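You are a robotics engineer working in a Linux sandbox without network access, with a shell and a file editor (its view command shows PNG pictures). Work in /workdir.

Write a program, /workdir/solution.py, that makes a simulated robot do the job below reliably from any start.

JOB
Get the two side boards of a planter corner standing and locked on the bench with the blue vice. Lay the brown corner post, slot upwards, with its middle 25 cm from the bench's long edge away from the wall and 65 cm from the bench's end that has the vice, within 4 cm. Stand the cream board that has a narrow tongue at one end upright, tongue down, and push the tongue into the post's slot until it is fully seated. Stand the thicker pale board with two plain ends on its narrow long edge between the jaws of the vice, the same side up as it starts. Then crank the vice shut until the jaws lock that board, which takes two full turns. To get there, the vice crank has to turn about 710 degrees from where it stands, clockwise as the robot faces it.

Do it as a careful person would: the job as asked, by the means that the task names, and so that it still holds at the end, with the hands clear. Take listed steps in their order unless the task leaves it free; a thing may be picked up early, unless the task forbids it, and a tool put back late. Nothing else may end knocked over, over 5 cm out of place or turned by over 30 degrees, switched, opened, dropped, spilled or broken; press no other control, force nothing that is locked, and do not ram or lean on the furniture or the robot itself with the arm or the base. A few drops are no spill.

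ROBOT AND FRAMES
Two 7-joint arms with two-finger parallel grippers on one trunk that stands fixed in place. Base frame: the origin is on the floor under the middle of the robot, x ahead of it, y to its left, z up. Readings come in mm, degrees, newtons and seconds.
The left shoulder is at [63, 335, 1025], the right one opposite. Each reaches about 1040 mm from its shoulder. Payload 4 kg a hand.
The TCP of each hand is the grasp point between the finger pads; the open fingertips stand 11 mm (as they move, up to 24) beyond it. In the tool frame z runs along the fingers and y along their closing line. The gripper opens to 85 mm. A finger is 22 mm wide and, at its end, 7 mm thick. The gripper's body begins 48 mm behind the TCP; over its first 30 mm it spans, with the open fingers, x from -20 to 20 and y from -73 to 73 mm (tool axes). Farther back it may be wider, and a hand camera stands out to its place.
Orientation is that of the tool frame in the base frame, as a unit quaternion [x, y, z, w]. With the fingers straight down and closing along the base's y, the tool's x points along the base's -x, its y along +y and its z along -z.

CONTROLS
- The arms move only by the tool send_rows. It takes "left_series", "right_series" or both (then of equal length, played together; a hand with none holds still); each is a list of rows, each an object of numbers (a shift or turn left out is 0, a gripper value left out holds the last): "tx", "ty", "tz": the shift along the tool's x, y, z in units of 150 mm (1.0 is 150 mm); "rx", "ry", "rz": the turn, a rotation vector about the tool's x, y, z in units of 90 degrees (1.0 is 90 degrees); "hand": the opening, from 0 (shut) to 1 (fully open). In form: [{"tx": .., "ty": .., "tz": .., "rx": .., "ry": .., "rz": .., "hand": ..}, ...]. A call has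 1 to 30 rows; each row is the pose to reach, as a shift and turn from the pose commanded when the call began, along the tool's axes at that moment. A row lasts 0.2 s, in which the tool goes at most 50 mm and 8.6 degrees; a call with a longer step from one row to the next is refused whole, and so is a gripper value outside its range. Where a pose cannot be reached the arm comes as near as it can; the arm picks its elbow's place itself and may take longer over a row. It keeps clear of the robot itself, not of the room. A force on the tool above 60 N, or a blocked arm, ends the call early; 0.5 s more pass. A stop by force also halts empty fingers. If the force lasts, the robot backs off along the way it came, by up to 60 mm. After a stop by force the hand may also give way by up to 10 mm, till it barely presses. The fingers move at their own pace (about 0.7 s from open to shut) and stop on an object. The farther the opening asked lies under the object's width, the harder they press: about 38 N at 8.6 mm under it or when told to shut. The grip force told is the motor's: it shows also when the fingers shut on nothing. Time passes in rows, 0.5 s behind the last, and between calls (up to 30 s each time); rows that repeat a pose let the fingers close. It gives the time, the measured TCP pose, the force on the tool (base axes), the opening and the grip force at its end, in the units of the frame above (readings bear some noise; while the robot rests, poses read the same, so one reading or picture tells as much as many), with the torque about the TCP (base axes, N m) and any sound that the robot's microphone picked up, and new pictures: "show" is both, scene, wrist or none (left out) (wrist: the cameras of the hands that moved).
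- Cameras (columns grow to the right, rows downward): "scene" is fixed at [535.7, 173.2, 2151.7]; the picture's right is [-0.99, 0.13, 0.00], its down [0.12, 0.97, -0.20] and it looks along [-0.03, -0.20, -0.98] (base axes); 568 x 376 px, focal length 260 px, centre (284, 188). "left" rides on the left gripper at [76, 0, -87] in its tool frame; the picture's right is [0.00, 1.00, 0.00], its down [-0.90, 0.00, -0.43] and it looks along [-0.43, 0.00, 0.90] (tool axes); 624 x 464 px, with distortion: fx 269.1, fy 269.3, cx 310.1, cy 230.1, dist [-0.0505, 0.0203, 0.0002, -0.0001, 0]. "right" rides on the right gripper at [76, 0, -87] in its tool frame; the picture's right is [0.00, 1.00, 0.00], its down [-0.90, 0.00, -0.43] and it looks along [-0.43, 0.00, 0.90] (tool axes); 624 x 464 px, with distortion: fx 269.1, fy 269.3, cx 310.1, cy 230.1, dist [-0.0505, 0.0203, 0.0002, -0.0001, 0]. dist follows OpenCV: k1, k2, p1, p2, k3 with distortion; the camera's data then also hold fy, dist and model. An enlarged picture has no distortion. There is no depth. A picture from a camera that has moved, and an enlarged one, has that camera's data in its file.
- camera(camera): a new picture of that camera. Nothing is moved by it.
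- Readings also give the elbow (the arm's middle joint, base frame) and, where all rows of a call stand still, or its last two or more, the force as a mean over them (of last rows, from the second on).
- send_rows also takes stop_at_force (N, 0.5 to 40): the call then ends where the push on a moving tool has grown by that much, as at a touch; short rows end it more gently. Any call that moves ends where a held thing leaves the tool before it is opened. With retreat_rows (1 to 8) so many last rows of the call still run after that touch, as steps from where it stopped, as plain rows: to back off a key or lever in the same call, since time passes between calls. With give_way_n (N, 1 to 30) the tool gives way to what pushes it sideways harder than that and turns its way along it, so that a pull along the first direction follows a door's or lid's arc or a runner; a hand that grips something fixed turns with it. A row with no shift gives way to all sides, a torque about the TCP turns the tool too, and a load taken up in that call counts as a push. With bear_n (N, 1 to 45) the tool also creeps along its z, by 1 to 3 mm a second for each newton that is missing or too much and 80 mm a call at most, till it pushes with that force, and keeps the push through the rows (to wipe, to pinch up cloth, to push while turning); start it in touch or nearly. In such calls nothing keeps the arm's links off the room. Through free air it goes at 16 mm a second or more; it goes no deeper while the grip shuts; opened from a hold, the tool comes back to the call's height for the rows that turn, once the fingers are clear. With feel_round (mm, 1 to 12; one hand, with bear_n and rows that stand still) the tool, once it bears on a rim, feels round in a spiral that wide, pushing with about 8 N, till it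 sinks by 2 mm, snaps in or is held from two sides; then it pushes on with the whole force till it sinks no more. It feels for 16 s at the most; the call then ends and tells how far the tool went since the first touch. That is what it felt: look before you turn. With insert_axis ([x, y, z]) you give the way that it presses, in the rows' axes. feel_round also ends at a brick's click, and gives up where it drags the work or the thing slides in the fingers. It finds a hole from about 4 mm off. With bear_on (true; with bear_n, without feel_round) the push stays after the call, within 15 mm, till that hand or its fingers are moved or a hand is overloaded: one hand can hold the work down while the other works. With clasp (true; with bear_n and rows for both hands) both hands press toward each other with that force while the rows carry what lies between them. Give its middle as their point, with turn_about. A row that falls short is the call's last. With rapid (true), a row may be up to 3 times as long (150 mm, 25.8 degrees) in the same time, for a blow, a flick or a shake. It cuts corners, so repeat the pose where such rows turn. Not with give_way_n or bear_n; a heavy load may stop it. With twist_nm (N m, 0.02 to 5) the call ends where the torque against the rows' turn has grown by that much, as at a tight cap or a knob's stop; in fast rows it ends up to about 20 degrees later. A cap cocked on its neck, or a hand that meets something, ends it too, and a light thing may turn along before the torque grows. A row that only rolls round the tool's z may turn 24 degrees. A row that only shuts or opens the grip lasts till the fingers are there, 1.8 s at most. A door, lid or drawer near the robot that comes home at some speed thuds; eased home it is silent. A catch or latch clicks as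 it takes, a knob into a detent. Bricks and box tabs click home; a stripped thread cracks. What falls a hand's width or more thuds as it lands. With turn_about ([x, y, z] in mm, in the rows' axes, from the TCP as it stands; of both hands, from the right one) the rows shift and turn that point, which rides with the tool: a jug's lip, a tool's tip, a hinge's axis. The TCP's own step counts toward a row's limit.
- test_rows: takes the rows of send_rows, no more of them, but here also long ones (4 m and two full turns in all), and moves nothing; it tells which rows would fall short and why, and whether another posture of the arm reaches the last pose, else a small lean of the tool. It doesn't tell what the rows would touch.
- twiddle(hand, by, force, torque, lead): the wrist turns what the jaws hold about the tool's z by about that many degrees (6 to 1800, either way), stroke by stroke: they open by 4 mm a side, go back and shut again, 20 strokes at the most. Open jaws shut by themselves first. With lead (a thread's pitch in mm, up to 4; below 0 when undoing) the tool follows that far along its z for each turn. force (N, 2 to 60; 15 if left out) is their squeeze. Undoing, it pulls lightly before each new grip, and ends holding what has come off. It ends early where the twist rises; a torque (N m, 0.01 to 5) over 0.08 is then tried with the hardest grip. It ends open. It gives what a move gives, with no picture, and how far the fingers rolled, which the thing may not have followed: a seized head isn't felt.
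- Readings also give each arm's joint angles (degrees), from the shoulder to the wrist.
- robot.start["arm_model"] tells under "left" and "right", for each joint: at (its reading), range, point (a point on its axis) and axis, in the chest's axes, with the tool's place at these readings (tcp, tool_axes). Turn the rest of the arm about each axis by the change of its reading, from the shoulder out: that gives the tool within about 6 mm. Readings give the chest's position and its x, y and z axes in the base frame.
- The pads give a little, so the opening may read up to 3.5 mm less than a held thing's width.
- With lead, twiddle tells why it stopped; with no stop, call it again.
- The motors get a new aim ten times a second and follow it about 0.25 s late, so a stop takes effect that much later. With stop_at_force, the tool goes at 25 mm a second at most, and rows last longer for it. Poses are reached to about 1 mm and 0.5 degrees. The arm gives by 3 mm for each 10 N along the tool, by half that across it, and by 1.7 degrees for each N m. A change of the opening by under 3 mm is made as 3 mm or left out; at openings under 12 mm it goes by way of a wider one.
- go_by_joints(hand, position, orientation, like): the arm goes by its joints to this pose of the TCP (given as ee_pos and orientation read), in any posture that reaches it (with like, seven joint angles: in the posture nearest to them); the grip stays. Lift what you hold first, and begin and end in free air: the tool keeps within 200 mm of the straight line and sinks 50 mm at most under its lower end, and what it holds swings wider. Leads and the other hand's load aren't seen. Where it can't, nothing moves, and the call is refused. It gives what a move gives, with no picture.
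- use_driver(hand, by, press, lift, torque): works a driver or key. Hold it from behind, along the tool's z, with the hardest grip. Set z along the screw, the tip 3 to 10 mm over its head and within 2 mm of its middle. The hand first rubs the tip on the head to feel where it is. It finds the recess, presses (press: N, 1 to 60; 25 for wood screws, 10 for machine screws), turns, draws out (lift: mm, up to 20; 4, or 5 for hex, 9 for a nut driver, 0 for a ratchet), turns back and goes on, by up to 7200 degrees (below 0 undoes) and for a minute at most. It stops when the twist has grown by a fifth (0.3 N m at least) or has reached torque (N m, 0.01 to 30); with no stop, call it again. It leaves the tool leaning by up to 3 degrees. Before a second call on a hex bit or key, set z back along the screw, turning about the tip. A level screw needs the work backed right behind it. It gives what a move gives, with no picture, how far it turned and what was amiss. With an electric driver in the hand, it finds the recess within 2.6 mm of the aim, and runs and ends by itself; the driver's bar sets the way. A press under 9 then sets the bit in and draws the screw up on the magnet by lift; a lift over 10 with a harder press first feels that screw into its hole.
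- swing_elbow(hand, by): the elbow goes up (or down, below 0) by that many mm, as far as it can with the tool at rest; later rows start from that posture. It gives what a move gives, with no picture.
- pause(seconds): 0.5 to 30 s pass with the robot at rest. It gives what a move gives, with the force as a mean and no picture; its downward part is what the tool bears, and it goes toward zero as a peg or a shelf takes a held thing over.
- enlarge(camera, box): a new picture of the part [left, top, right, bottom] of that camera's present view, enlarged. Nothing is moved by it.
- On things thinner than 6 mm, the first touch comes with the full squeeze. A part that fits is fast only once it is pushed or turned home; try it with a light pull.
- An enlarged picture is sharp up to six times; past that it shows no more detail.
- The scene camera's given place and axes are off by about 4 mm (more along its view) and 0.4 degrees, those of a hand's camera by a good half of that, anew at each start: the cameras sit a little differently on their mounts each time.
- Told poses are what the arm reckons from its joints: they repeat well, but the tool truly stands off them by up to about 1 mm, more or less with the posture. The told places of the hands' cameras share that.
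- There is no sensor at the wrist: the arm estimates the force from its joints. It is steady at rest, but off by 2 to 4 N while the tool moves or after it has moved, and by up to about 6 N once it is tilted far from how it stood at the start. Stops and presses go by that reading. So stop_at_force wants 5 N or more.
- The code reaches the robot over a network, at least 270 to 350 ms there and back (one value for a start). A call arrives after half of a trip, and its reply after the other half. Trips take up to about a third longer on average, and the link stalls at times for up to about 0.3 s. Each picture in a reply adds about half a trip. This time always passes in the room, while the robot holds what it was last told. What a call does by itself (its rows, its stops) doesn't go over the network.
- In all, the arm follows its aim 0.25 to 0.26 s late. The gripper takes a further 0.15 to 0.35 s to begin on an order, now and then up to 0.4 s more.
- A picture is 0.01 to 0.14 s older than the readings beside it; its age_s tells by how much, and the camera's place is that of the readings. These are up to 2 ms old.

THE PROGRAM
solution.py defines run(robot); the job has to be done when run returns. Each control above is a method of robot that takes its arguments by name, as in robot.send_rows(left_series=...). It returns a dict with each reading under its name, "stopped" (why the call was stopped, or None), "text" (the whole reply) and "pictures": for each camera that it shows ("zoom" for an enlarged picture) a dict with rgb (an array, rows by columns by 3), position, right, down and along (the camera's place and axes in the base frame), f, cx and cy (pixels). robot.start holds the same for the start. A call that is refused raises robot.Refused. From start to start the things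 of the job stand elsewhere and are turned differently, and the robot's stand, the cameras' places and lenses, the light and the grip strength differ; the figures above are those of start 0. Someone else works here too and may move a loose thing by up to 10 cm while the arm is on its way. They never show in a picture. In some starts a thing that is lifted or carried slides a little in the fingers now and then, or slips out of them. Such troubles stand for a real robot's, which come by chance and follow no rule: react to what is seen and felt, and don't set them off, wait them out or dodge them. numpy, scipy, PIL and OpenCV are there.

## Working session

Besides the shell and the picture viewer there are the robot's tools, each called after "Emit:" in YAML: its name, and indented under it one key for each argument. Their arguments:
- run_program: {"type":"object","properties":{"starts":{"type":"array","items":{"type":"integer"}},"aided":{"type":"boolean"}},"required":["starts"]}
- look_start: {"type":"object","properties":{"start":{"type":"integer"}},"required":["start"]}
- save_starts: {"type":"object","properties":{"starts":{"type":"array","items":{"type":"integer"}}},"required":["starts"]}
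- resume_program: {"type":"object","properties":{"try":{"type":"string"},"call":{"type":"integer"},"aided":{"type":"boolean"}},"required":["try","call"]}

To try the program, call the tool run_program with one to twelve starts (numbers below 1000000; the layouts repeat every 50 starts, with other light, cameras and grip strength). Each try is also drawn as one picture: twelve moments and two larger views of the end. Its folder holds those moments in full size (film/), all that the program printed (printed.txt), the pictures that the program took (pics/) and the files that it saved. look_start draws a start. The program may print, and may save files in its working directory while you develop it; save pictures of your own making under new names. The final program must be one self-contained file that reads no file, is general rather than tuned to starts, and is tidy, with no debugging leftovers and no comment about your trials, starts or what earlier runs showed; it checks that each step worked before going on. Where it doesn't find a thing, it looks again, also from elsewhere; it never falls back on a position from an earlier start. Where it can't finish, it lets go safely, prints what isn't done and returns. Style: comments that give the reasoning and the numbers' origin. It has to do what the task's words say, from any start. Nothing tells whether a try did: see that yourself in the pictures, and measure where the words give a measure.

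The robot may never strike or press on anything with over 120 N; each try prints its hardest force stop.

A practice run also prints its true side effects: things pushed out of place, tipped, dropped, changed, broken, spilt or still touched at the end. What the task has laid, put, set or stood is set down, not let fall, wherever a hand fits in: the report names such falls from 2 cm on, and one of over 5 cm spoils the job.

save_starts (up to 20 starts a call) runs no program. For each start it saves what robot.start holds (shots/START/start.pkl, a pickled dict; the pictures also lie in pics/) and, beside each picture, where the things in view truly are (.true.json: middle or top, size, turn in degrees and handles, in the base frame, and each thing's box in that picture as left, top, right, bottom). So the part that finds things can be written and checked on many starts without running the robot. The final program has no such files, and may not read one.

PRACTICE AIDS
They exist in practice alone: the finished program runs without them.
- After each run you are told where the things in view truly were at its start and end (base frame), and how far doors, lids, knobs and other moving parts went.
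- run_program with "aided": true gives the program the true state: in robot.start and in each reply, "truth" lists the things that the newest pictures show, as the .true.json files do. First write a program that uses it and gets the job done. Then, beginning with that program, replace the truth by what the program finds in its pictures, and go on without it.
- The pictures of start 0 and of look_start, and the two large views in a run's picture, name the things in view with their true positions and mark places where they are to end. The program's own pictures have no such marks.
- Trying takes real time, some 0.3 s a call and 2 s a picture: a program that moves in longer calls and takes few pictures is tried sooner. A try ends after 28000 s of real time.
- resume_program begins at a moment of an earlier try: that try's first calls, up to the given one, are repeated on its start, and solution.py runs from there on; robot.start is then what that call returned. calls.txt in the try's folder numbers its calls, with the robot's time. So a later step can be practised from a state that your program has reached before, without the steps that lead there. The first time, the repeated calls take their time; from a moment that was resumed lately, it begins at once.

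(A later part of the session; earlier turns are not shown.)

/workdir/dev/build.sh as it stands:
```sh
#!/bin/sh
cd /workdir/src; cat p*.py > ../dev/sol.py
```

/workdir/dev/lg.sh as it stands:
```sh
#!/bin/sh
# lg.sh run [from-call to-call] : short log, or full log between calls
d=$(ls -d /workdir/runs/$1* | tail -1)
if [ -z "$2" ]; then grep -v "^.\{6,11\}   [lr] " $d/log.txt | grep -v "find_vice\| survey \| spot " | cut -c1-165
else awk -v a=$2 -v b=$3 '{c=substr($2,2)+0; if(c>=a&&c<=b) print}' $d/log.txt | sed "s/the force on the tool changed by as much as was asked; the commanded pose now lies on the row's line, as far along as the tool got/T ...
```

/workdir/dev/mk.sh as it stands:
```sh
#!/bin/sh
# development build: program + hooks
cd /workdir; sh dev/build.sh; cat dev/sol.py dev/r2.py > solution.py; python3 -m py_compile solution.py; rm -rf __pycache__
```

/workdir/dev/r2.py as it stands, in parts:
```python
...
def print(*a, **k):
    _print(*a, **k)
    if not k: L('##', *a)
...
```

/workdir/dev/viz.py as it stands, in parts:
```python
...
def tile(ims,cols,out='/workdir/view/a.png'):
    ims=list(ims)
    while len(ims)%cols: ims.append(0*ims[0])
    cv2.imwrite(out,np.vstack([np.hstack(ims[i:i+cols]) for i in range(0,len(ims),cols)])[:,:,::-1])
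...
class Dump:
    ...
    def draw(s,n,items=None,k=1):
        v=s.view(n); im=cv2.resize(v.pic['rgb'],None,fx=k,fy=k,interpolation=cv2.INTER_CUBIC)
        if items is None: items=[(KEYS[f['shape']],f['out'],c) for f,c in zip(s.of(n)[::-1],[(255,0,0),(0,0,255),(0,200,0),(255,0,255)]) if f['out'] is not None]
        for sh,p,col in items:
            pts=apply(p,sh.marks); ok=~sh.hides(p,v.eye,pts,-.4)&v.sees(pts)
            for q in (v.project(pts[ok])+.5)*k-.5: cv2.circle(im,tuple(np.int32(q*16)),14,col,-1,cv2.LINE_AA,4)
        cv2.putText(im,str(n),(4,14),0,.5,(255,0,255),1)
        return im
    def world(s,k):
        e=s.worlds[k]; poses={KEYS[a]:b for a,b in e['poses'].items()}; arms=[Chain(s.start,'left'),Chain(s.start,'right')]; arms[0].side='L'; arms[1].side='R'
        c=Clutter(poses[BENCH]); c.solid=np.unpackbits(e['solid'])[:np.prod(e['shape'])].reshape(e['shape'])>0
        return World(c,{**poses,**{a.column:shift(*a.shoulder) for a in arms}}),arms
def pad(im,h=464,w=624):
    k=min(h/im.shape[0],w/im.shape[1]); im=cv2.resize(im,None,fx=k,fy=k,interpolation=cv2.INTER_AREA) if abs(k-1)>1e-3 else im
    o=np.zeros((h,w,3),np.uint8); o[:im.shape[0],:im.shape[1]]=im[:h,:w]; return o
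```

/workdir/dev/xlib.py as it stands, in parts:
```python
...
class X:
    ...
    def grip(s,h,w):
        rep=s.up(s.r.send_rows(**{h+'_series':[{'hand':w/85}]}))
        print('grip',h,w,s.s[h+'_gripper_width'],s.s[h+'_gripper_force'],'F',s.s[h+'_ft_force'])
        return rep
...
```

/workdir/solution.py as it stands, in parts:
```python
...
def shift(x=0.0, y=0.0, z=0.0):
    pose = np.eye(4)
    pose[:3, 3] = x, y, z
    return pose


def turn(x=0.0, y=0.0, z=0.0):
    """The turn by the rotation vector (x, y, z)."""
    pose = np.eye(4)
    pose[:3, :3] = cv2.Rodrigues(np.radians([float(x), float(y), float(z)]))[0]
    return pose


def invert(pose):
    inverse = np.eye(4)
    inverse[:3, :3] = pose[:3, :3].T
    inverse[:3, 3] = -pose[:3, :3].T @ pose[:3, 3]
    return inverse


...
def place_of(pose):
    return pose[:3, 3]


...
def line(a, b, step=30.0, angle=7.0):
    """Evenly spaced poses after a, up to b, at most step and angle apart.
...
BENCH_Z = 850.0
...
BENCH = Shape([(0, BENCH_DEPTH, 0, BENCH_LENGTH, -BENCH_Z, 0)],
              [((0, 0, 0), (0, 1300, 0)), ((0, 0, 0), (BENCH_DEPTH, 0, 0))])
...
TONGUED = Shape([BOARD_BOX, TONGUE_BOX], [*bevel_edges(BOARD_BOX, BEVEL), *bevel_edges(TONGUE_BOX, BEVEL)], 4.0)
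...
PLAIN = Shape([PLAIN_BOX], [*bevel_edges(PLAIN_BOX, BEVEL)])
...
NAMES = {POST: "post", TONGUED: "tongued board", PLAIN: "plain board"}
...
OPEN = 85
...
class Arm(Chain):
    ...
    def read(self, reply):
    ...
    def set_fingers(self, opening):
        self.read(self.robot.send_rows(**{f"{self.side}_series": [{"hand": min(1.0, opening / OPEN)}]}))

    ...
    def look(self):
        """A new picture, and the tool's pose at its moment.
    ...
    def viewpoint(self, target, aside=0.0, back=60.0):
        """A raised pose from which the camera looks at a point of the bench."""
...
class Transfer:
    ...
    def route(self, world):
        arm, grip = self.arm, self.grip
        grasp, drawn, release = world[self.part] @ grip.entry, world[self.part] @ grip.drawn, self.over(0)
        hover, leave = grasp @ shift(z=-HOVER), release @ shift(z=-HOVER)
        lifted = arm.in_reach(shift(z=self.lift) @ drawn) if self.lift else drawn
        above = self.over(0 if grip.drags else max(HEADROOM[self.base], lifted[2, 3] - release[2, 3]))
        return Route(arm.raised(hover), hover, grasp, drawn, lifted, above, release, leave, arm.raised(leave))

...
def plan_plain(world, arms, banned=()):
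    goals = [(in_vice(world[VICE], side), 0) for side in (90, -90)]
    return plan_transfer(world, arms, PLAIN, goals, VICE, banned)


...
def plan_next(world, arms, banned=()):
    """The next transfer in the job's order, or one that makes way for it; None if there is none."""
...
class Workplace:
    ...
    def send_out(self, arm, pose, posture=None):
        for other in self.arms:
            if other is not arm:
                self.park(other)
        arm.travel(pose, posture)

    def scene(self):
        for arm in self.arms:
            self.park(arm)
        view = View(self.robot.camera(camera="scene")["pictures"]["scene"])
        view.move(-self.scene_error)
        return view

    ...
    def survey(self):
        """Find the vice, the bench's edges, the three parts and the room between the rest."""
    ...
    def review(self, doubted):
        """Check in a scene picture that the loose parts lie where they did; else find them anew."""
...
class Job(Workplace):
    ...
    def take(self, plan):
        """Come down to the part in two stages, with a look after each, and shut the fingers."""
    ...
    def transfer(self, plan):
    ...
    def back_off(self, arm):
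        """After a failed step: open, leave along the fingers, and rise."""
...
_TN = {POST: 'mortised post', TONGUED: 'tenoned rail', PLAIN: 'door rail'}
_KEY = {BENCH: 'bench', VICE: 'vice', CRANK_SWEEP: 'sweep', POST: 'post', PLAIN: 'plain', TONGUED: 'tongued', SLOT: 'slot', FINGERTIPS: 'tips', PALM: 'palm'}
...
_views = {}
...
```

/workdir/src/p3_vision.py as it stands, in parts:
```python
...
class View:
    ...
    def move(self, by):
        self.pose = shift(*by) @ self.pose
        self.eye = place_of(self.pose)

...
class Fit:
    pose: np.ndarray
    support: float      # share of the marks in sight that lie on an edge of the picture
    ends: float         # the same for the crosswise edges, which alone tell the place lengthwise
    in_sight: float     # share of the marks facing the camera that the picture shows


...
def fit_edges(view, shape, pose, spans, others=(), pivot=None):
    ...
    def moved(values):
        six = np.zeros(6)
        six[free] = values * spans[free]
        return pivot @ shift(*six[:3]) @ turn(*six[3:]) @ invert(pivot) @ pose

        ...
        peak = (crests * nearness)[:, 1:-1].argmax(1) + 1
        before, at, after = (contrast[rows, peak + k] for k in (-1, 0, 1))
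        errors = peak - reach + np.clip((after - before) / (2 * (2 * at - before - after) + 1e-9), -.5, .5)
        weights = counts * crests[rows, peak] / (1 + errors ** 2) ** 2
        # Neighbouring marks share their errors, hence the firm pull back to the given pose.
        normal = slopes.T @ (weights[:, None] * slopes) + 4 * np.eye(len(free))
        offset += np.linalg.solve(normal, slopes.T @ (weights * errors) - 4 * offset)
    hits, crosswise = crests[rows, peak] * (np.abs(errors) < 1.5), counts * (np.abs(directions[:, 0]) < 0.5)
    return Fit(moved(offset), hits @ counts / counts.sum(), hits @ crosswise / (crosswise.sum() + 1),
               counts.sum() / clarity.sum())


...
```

```bash
cd /workdir; sh dev/lg.sh 020_start9 | head -40; ls runs/020_start9 runs/020_start9/pics | head -40
```

```text
   40 c11 PLAN plbL1.2 t0 x0 h30 2s
   60 c15 fit 6 track plain sup 0.76 ends 0.81 by [-1.5  0.5  0. ] [ 0.   0.  -0.1] err [-0.6 -1.6  0. ] yaw -0.2 tilt 0/0.0
   66 c19 fit 7 track plain sup 0.74 ends 0.00 by [-0.  -0.4  0. ] [ 0.  0. -0.] err [-0.5 -1.2  0. ] yaw -0.2 tilt 0/0.0
   66 c19 ## Trying again: the plain board is not where it was.
   86 c26 PLAN plbL1.2 t0 x0 h30 1s
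  106 c30 fit 10 track plain sup 0.76 ends 0.81 by [-2.1 -0.1  0. ] [ 0.   0.  -0.1] err [-0.4 -1.5  0. ] yaw -0.2 tilt 0/0.0
  111 c34 fit 11 track plain sup 0.71 ends 0.00 by [-0.  -0.6  0. ] [0. 0. 0.] err [-0.3 -0.9  0. ] yaw -0.1 tilt 0/0.0
  111 c34 ## Trying again: the plain board is not where it was.
  132 c41 PLAN plbL1.2 t0 x0 h30 2s
  151 c45 fit 14 track plain sup 0.75 ends 0.79 by [-1.9  0.3  0. ] [ 0.   0.  -0.1] err [-0.2 -1.5  0. ] yaw -0.2 tilt 0/0.0
  157 c49 fit 15 track plain sup 0.73 ends 0.00 by [-0.  -0.4  0. ] [0. 0. 0.] err [-0.1 -1.1  0. ] yaw -0.2 tilt 0/0.0
  157 c49 ## Trying again: the plain board is not where it was.
  176 c56 PLAN plbL1.2 t0 x0 h30 2s
  196 c60 fit 18 track plain sup 0.74 ends 0.79 by [-1.6  0.3  0. ] [ 0.   0.  -0.2] err [-0.8 -1.4  0. ] yaw -0.2 tilt 0/0.0
  201 c64 fit 19 track plain sup 0.74 ends 0.00 by [-0.  -0.2  0. ] [0.  0.  0.1] err [-0.8 -1.2  0. ] yaw -0.2 tilt 0/0.0
  201 c64 ## Trying again: the plain board is not where it was.
  221 c71 PLAN plbL1.2 t0 x0 h30 1s
  240 c75 fit 22 track plain sup 0.76 ends 0.82 by [-1.6  0.5  0. ] [ 0.   0.  -0.1] err [-0.9 -1.5  0. ] yaw -0.2 tilt 0/0.0
  245 c79 fit 23 track plain sup 0.76 ends 0.00 by [-0.  -0.5  0. ] [0. 0. 0.] err [-0.8 -1.   0. ] yaw -0.2 tilt 0/0.0
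  245 c79 ## Trying again: the plain board is not where it was.
  265 c86 PLAN plbL1.2 t0 x0 h30 2s
  285 c90 fit 26 track plain sup 0.77 ends 0.82 by [-1.5  0.4  0. ] [ 0.   0.  -0.1] err [-0.8 -1.6  0. ] yaw -0.2 tilt 0/0.0
  290 c94 fit 27 track plain sup 0.69 ends 0.00 by [ 0.  -0.7  0. ] [0. 0. 0.] err [-0.7 -1.   0. ] yaw -0.1 tilt 0/0.0
  290 c94 ## Trying again: the plain board is not where it was.
  310 c101 PLAN plbL1.2 t0 x0 h30 3s
  330 c105 fit 30 track plain sup 0.75 ends 0.82 by [-1.3  0.5  0. ] [ 0.   0.  -0.1] err [-1.1 -1.3  0. ] yaw -0.2 tilt 0/0.0
  336 c109 fit 31 track plain sup 0.74 ends 0.00 by [-0.  -0.4  0. ] [0. 0. 0.] err [-1.  -0.9  0. ] yaw -0.2 tilt 0/0.0
  336 c109 ## Trying again: the plain board is not where it was.
  356 c116 PLAN plbL1.2 t0 x0 h30 2s
  375 c120 fit 34 track plain sup 0.76 ends 0.82 by [-1.7  0.2  0. ] [ 0.   0.  -0.1] err [-0.6 -1.4  0. ] yaw -0.2 tilt 0/0.0
  381 c124 fit 35 track plain sup 0.70 ends 0.00 by [-0.  -0.3  0. ] [0. 0. 0.] err [-0.5 -1.1  0. ] yaw -0.1 tilt 0/0.0
  381 c124 ## Trying again: the plain board is not where it was.
  401 c131 PLAN plbL1.2 t0 x0 h30 2s
  421 c135 fit 38 track plain sup 0.76 ends 0.80 by [-2.   0.4  0. ] [ 0.   0.  -0.1] err [-0.5 -1.6  0. ] yaw -0.2 tilt 0/0.0
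  427 c139 fit 39 track plain sup 0.68 ends 0.00 by [-0.  -0.5  0. ] [0.  0.  0.1] err [-0.4 -1.1  0. ] yaw -0.1 tilt 0/0.0
  427 c139 ## Trying again: the plain board is not where it was.
  447 c146 PLAN plbL1.2 t0 x0 h30 1s
  466 c150 fit 42 track plain sup 0.76 ends 0.81 by [-2.1  0.3  0. ] [ 0.   0.  -0.1] err [-0.5 -1.5  0. ] yaw -0.2 tilt 0/0.0
  472 c154 fit 43 track plain sup 0.74 ends 0.00 by [-0.  -0.2  0. ] [0. 0. 0.] err [-0.5 -1.2  0. ] yaw -0.2 tilt 0/0.0
  472 c154 ## Trying again: the plain board is not where it was.
runs/020_start9:
calls.txt
dump.pkl
film
film.png
log.txt
pics
printed.txt
solution.py

runs/020_start9/pics:
000_left.json
000_left.png
000_right.json
000_right.png
000_scene.json
000_scene.png
005_scene.json
005_scene.png
008_left.json
008_left.png
010_left.json
010_left.png
013_left.json
013_left.png
016_left.json
016_left.png
023_left.json
023_left.png
028_left.json
028_left.png
035_scene.json
035_scene.png
038_left.json
038_left.png
044_left.json
044_left.png
049_left.json
049_left.png
056_scene.json
```

```bash
cd /workdir; sh dev/lg.sh 020_start8 | head -50; echo; sh dev/lg.sh 020_start2 | head -70
```

```text
   56 c15 PLAN pobL4.5 t0 x0 h30 2s
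   82 c20 fit 6 track post sup 0.84 ends 0.94 by [-0.8  0.9  0. ] [ 0.   0.  -0.2] err [-0.4 -1.4  0.5] yaw 0.4 tilt 0/0.0
   88 c24 fit 7 track post sup 0.82 ends 0.95 by [ 0.  -0.8  0. ] [0.  0.  0.3] err [ 0.4 -1.5  0.5] yaw 0.7 tilt 0/0.0
  107 c34 fit 8 track post sup 0.94 ends 0.91 by [0.  0.4 0. ] [ 0.  0. -1.] err [-0.9  0.1  0.5] yaw 0.2 tilt 0/0.0
  120 c38 PLAN tobL1.4 t0 x0 h30 1s
  140 c43 fit 10 track tongued sup 0.80 ends 0.87 by [0.3 0.  0. ] [0.  0.  0.2] err [ 1.2 -0.6  0. ] yaw 0.1 tilt 0/0.0
  145 c47 fit 11 track tongued sup 0.77 ends 0.91 by [-0.2  0.   0. ] [ 0.   0.  -0.1] err [ 1.4 -0.6  0. ] yaw 0.1 tilt 0/0.0
  166 c57 fit 12 track tongued sup 0.80 ends 0.84 by [1.  0.1 0. ] [ 0.   0.  -0.2] err [-0.2 -0.6  0. ] yaw -0.3 tilt 0/0.0
  178 c61 PLAN toSL0.7 t35 x-15 h30 1s
  197 c65 fit 14 track tongued sup 0.79 ends 0.85 by [ 1.3 -0.5  0. ] [ 0.  0. -0.] err [0.7 0.5 0. ] yaw -0.3 tilt 0/0.0
  203 c69 fit 15 track tongued sup 0.76 ends 0.83 by [-0.4  0.   0. ] [0.  0.  0.1] err [0.6 0.1 0. ] yaw -0.3 tilt 0/0.0
  209 c72 fit 16 take tongued sup 0.80 ends 0.81 by [ 1.  -0.9  0. ] [ 0.  0. -0.] err [0.8 0.7 0. ] yaw -0.3 tilt 0/0.0
  214 c74 ## Trying again: the left hand was stopped (stopped in row 12 (left hand): the held thing left the tool; the commanded pose is now the measured one).
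  237 c84 PLAN tobL1.3 t0 x0 h95 2s
  256 c88 fit 20 track tongued sup 0.40 ends 0.38 by [-10.   -6.2   0. ] [0.  0.  4.8] err [  7.7 -10.4 -33. ] yaw 5.0 tilt 23/0.0
  256 c88 ## Trying again: the tongued board is not where it was.
  275 c95 PLAN tobL1.3 t0 x0 h95 2s
  295 c99 fit 23 track tongued sup 0.40 ends 0.38 by [-3.7 -6.8  0. ] [0.  0.  4.9] err [  7.9 -10.7 -33. ] yaw 5.1 tilt 23/0.0
  295 c99 ## Trying again: the tongued board is not where it was.
  314 c106 PLAN tobL1.3 t0 x0 h95 2s
  334 c110 fit 26 track tongued sup 0.40 ends 0.37 by [-3.6 -7.1  0. ] [0.  0.  4.9] err [  8.  -10.6 -33. ] yaw 5.1 tilt 23/0.0
  334 c110 ## Trying again: the tongued board is not where it was.
  352 c117 PLAN tobL1.3 t0 x0 h95 1s
  372 c121 fit 29 track tongued sup 0.41 ends 0.37 by [-9.8 -6.3  0. ] [0.  0.  4.7] err [  7.6 -10.2 -33. ] yaw 4.9 tilt 23/0.0
  372 c121 ## Trying again: the tongued board is not where it was.
  390 c128 PLAN tobL1.3 t0 x0 h95 2s
  410 c132 fit 32 track tongued sup 0.40 ends 0.35 by [-8.6 -6.6  0. ] [0. 0. 5.] err [  7.7  -9.9 -33. ] yaw 5.2 tilt 23/0.0
  410 c132 ## Trying again: the tongued board is not where it was.
  430 c139 PLAN tobL1.3 t0 x0 h95 2s
  450 c143 fit 35 track tongued sup 0.41 ends 0.38 by [-9.5 -6.7  0. ] [0.  0.  5.1] err [  8. -10. -33.] yaw 5.2 tilt 23/0.0
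  450 c143 ## Trying again: the tongued board is not where it was.
  472 c152 PLAN tobL1.4 t0 x0 h95 1s
  491 c156 fit 39 track tongued sup 0.24 ends 0.36 by [-7.   8.4  0. ] [ 0.   0.  -5.2] err [  9.  -10.5 -33. ] yaw 6.0 tilt 23/0.0
  491 c156 ## Trying again: the tongued board is not where it was.
  509 c163 PLAN tobL1.3 t0 x0 h95 1s
  528 c167 fit 42 track tongued sup 0.41 ends 0.38 by [-9.9 -6.5  0. ] [0.  0.  4.8] err [  7.7 -10.4 -33. ] yaw 5.0 tilt 23/0.0
  528 c167 ## Trying again: the tongued board is not where it was.
  551 c176 PLAN tobL1.4 t0 x0 h95 1s
  569 c180 fit 46 track tongued sup 0.23 ends 0.34 by [-5.8  9.   0. ] [ 0.   0.  -5.7] err [  8.3 -10.3 -33. ] yaw 5.3 tilt 23/0.0
  569 c180 ## Trying again: the tongued board is not where it was.
  588 c187 PLAN tobL1.3 t0 x0 h95 2s
  607 c191 fit 49 track tongued sup 0.40 ends 0.36 by [-9.  -6.9  0. ] [0.  0.  4.9] err [  8.  -10.1 -33. ] yaw 5.0 tilt 23/0.0
  607 c191 ## Trying again: the tongued board is not where it was.
  626 c198 PLAN tobL1.3 t0 x0 h95 1s
  645 c202 fit 52 track tongued sup 0.41 ends 0.37 by [-10.   -6.7   0. ] [0.  0.  4.8] err [  7.7 -10.6 -33. ] yaw 5.0 tilt 23/0.0
  645 c202 ## Trying again: the tongued board is not where it was.
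  665 c209 PLAN tobL1.3 t0 x0 h95 1s
  683 c213 fit 55 track tongued sup 0.40 ends 0.38 by [-3.5 -7.1  0. ] [0. 0. 5.] err [  8.2 -10.4 -33. ] yaw 5.2 tilt 23/0.0
  683 c213 ## Trying again: the tongued board is not where it was.
  706 c222 PLAN tobL1.4 t0 x0 h95 1s

   56 c14 PLAN plbL8.6 t-30 x5 l-35 h60 5s
   87 c20 fit 6 track plain sup 0.80 ends 0.82 by [-2.  -1.8  0. ] [0.  0.  0.5] err [-1.  -2.7  0. ] yaw 0.2 tilt 0/0.0
   93 c24 fit 7 track plain sup 0.06 ends 0.07 by [-0.4  0.1  0. ] [ 0.   0.  -0.2] err [-62.1  28.9   0. ] yaw -0.0 tilt 0/0.0
   93 c24 ## Trying again: the plain board is not where it was.
  117 c33 PLAN pobL8.8 t-15 x0 h30 3s
  144 c38 fit 10 track post sup 0.87 ends 0.97 by [2.8 0.2 0. ] [0. 0. 0.] err [ 0.1 -0.5  0.5] yaw 0.4 tilt 0/0.0
  150 c42 fit 11 track post sup 0.77 ends 0.97 by [ 0.4 -0.1  0. ] [0.  0.  0.1] err [ 0.2 -0.1  0.5] yaw 0.5 tilt 0/0.0
  168 c52 fit 12 track post sup 0.84 ends 0.83 by [-1.9 -0.4  0. ] [ 0.   0.  -0.1] err [-0.7 -0.1  0.5] yaw -0.3 tilt 0/0.0
  180 c56 PLAN tobL3.6 t30 x-4 h60 2s
  202 c61 fit 14 track tongued sup 0.79 ends 0.86 by [-0.1 -2.   0. ] [ 0.   0.  -0.1] err [-1.  -2.4  0. ] yaw -0.1 tilt 0/0.0
  208 c65 fit 15 track tongued sup 0.77 ends 0.85 by [-0.  -0.2  0. ] [0. 0. 0.] err [-1.2 -2.4  0. ] yaw -0.1 tilt 0/0.0
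  228 c75 fit 16 track tongued sup 0.75 ends 0.76 by [ 0.  -1.9  0. ] [0.  0.  0.1] err [ 0.4 -1.9  0. ] yaw 0.1 tilt 0/0.0
  238 c79 PLAN toSL1.8 t45 x-16 h135 1s
  259 c84 fit 18 track tongued sup 0.78 ends 0.84 by [-0.1  0.2  0. ] [ 0.  0. -0.] err [ 0.3 -1.7  0. ] yaw 0.1 tilt 0/0.0
  259 c84 ## Trying again: the left arm can't make that way with the tongued board.
  285 c96 PLAN toSL1.9 t35 x-15 h135 1s
  304 c101 fit 22 track tongued sup 0.76 ends 0.80 by [-0.2 -0.   0. ] [0.  0.  0.1] err [-0.  -1.7  0. ] yaw 0.1 tilt 0/0.0
  309 c105 fit 23 track tongued sup 0.74 ends 0.73 by [0.4 0.1 0. ] [0. 0. 0.] err [ 0.3 -1.8  0. ] yaw 0.1 tilt 0/0.0
  315 c108 fit 24 take tongued sup 0.77 ends 0.79 by [-0.9 -0.1  0. ] [ 0.   0.  -0.2] err [-0.5 -1.6  0. ] yaw -0.0 tilt 0/0.0
  318 c109 ## Trying again: the left hand was stopped (stopped in row 8 (left hand): the held thing left the tool; the commanded pose is now the measured one).
  344 c121 PLAN toSL1.7 t35 x-15 h135 1s
  363 c126 fit 28 track tongued sup 0.77 ends 0.80 by [-0.3  0.1  0. ] [ 0.  0. -0.] err [ 0.5 -1.8  0. ] yaw -0.1 tilt 0/0.0
  369 c130 fit 29 track tongued sup 0.74 ends 0.76 by [-0.4 -0.   0. ] [ 0.  0. -0.] err [ 0.1 -1.7  0. ] yaw -0.1 tilt 0/0.0
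  376 c133 fit 30 take tongued sup 0.79 ends 0.74 by [-0. -0.  0.] [ 0.  0. -0.] err [ 0.1 -1.7  0. ] yaw -0.2 tilt 0/0.0
  384 c136 fit 31 see_held tongued sup 0.67 ends 0.76 by [ 2.1 -0.  -6.3] [-0.  -1.8  0. ] err [0.6 0.8 0.5] yaw -27.6 tilt 89/88.3
  389 c139 fit 32 see_held tongued sup 0.72 ends 0.80 by [-0.1 -0.  -0.1] [ 0.  -0.4  0. ] err [0.3 0.8 0.8] yaw -10.6 tilt 91/89.5
  389 c139 fit 32 see_slot slot sup 0.82 ends 0.41 by [-2.   0.6  0. ] [0.  0.  0.1] err [ 0.6 -4.7  0.5] yaw -0.3 tilt 0/0.0
  391 c141 fit 33 see_held tongued sup 0.70 ends 0.79 by [-0. -0.  0.] [ 0.  0. -0.] err [0.8 0.1 0. ] yaw 11.9 tilt 91/89.8
  391 c141 fit 33 see_slot slot sup 0.90 ends 0.95 by [ 4.3 -0.1  0. ] [ 0.   0.  -0.3] err [-1.5 -0.8  0.5] yaw -0.6 tilt 0/0.0
  392 c143 fit 34 see_held tongued sup 0.70 ends 0.79 by [ 0.  -0.  -0.1] [ 0.  0. -0.] err [0.5 0.2 0.2] yaw -2.6 tilt 91/89.8
  392 c143 fit 34 see_slot slot sup 0.86 ends 0.93 by [-0.1  0.   0. ] [ 0.   0.  -0.7] err [-1.4 -0.9  0.5] yaw -1.3 tilt 0/0.0
  406 c149 fit 35 track tongued sup 0.57 ends 0.35 by [ 0.  -0.2  0.7] [-0.3  0.   0. ] err [-1.1 -0.1  0. ] yaw 79.1 tilt 90/90.0
  418 c153 PLAN - 0s
  418 c153 ## Giving up: no way is left to stand the plain board in the vice.
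  422 c155 ## Not done: stand the plain board in the vice, lock the vice.
```

```bash
cd /workdir/dev; cat > /tmp/a.py <<'E'
from viz import *
d=Dump('020_start8')
f=[f for f in d.fits if f['n']==20][-1]
for k,t in f['truth'].items(): print(k,t)
print(sorted(d.views))
tile([pad(d.draw(n)) for n in (17,18,19,20)],2)
E
python3 - < /tmp/a.py | cut -c1-400; cat show.py; cat e8.py | head -40
```

```text
mortised post {'name': 'mortised post', 'centre': [655.0, 103.0, 882.0], 'size': [300.0, 80.0, 65.0], 'yaw': 179.0, 'tilt': 0, 'foot_top_z': [850.0, 915.0]}
joinery bench top {'name': 'joinery bench top', 'top': [780.0, 450.0, 850.0], 'size': [1940.0, 690.0], 'yaw': -90.0}
tenoned rail {'name': 'tenoned rail', 'centre': [608.0, 220.0, 898.0], 'size': [198.0, 56.0, 30.0], 'yaw': 88.0, 'tilt': 23, 'foot_top_z': [845.0, 951.0]}
mortise {'name': 'mortise', 'top': [655.0, 103.0, 875.0], 'size': [40.0, 20.0], 'yaw': 179.0}
door rail {'name': 'door rail', 'centre': [652.0, -28.0, 885.0], 'size': [260.0, 45.0, 70.0], 'yaw': 0.0, 'tilt': 0, 'foot_top_z': [850.0, 920.0]}
vice jaws {'name': 'vice jaws', 'top': [536.0, -330.0, 900.0], 'size': [150.0, 60.0], 'yaw': -90.0}
vice crank {'name': 'vice crank', 'centre': [349.0, -330.0, 974.0], 'handles': [[310.0, -330.0, 1008.0]], 'moves': 'turns', 'axis': [1.0, 0.0, 0.0], 'pivot': [390.0, -330.0, 925.0], 'now': 0.0, 'shut_open': [0.0, 1800.0]}
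vice jaw {'name': 'vice jaw', 'centre': [486.0, -330.0, 930.0], 'moves': 'slides', 'axis': [1.0, 0.0, 0.0], 'now': 0.0, 'shut_open': [0.0, 50.0]}
wax warmer plug {'name': 'wax warmer plug', 'centre': [828.0, 310.0, 980.0], 'size': [36.0, 40.0, 43.0], 'yaw': -90.0, 'tilt': 90, 'foot_top_z': [960.0, 1000.0]}
wax warmer switch {'name': 'wax warmer switch', 'centre': [707.0, 640.0, 893.0], 'handles': [[698.0, 640.0, 893.0]], 'moves': 'turns', 'axis': [1.0, 0.0, 0.0], 'pivot': [720.0, 640.0, 893.0], 'now': 0.0, 'shut_open': [0.0, 90.0]}
wax warmer {'name': 'wax warmer', 'centre': [800.0, 600.0, 912.0], 'size': [180.0, 160.0, 125.0], 'yaw': -90.0, 'tilt': 0, 'foot_top_z': [850.0, 975.0]}
wax warmer cord {'name': 'wax warmer cord', 'centre': [811.0, 379.0, 870.0], 'corners': [[813.0, 303.0, 887.0], [840.0, 505.0, 870.0], [840.0, 505.0, 870.0], [809.0, 304.0, 865.0]], 'top_z': 950.0}
radio volume knob {'name': 'radio volume knob', 'centre': [995.0, 67.0, 906.0], 'handles': [[994.0, 67.0, 906.0]], 'moves': 'turns', 'axis': [1.0, 0.09, 0.0], 'pivot': [1004.0, 68.0, 906.0], 'now': 0.0, 'shut_open': [0.0, 270.0]}
radio tuning knob {'name': 'radio tuning knob', 'centre': [999.0, 21.0, 906.0], 'handles': [[998.0, 21.0, 906.0]], 'moves': 'turns', 'axis': [1.0, 0.09, 0.0], 'pivot': [1008.0, 21.0, 906.0], 'now': 0.0, 'shut_open': [0.0, 270.0]}
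radio {'name': 'radio', 'centre': [1042.0, 124.0, 946.0], 'size': [260.0, 86.0, 192.0], 'yaw': -85.0, 'tilt': 0, 'foot_top_z': [850.0, 1042.0], 'handles': [[1042.0, 124.0, 1034.0]]}
[0, 1, 2, 3, 4, 5, 6, 7, 8, 9, 10, 11, 12, 13, 14, 15, 16, 17, 18, 19, 20, 21, 22, 23, 24, 25, 26, 27, 28, 29, 30, 31, 32, 33, 34, 35, 36, 37, 38, 39, 40, 41, 42, 43, 44, 45, 46, 47, 48, 49, 50, 51, 52, 53, 54, 55, 56, 57, 58, 59, 60, 61]
from viz import *
d=Dump(sys.argv[1]); ns=eval(sys.argv[2]); sc=float(sys.argv[4]) if len(sys.argv)>4 else 1
tile([pad(d.draw(n),int(464*sc),int(624*sc)) for n in ns],int(sys.argv[3]) if len(sys.argv)>3 else 2)

np.set_printoptions(suppress=True, precision=1)
def run(robot):
    def pose_of(r):
        T=shift(*r['left_ee_pos']); T[:3,:3]=Rotation.from_quat(r['left_orientation']).as_matrix(); return T
    r=robot.start
    for k in range(14):
        T=pose_of(r)
        r=robot.send_rows(left_series=Arm.rows(None,[shift(z=-1.5)@T,shift(z=-3)@T],T))
        t=[t for t in r['truth'] if t['name']=='tenoned rail'][0]; p=[t for t in r['truth'] if t['name']=='mortised post'][0]
        print(r['left_ee_pos'],'F',r['left_ft_force'],'M',r['left_ft_torque'],t['centre'],t.get('tilt'),p['centre'],p['yaw'],r['stopped'])
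        if r['left_ft_force'][2]>26: break
    print(r['text'])
```

View /workdir/view/a.png

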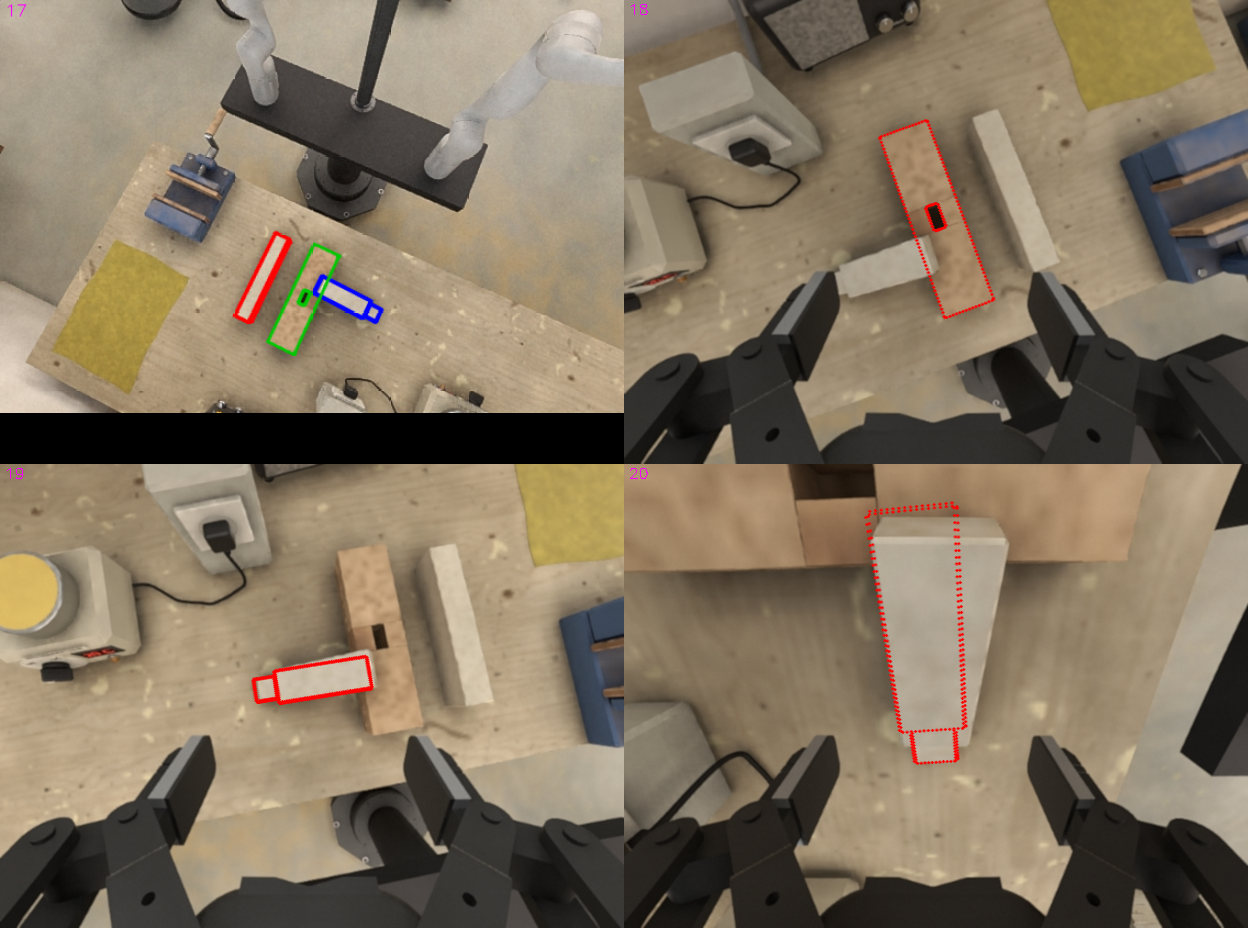

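```bash
cd /workdir; python3 - <<'E'
import re
p='src/p3_vision.py'; s=open(p).read()
s=s.replace('''    ends: float         # the same for the crosswise edges, which alone tell the place lengthwise
''','''    ends: float         # the same for the crosswise edges; NaN if none are in sight
''')
s=s.replace('''    return Fit(moved(offset), hits @ counts / counts.sum(), hits @ crosswise / (crosswise.sum() + 1),
               counts.sum() / clarity.sum())''','''    ends = hits @ crosswise / (crosswise.sum() + 1) if crosswise.sum() > 4 else np.nan
    return Fit(moved(offset), hits @ counts / counts.sum(), ends, counts.sum() / clarity.sum())''')
open(p,'w').write(s)
E
cat > dev/e9.py <<'E'

# ---- experiment: drop the boards on purpose and photograph how they land
import random
_rng = random.Random(int(time.time() * 1000) % 100000)
_drops = []
class _Done(Exception): pass
def _drop(s, plan):
    arm, part = plan.arm, plan.part
    s.take(plan); route = plan.route(s.world)
    arm.move(route.lifted, step=15)
    way = line(route.lifted, route.above, 5.0, 1.5); share = _rng.uniform(0.6, 1.0)
    aim = shift(_rng.uniform(-15, 15), _rng.uniform(-15, 15)) @ way[int(share * (len(way) - 1))]
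    arm.move(aim); lost = arm.pose @ invert(plan.grip.tool)
    arm.set_fingers(OPEN); s.back_off(arm)
    ns = []
    near = min(s.arms, key=lambda a: np.linalg.norm(place_of(lost) - a.shoulder))
    for aside, back in ((0, 60), (20, 120), (-20, 120)):
        s.send_out(near, near.viewpoint(np.array([*lost[:2, 3], BENCH_Z]), aside, back)); v = near.look(); _views[v.n] = (v.args, v.pose); ns.append(v.n)
    v = s.scene(); _views[v.n] = (v.args, v.pose); ns.append(v.n)
    t = _S['truth'][_TN[part]]
    _fits.append(dict(n=-1, who='drop', shape=_KEY[part], ns=ns, lost=lost, truth=dict(_S['truth']), poses={_KEY[k]: p for k, p in s.world.poses.items() if k in _KEY}))
    print('drop', NAMES[part], 'share %.2f' % share, t['centre'], t['tilt'], t['foot_top_z'])
    s.world.poses[part] = shift(*t['centre']) @ turn(z=t['yaw'])
def _work(s):
    s.survey(); dropped = set()
    for _ in range(8):
        if TONGUED in dropped: plan = plan_plain(s.world, s.arms)
        else: plan = plan_next(s.world, s.arms, ())
        if plan is None: return
        try:
            if plan.base is BENCH: s.transfer(plan)
            else:
                _drop(s, plan); dropped.add(plan.part)
                if plan.part is PLAIN: return
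        except Trouble as e:
            print(e); s.back_off(plan.arm); s.review([plan.part])
Job.work = _work
E
sh dev/mk.sh; cat dev/e9.py >> solution.py; python3 -m py_compile solution.py; rm -rf __pycache__
```

```text
(no output)
```

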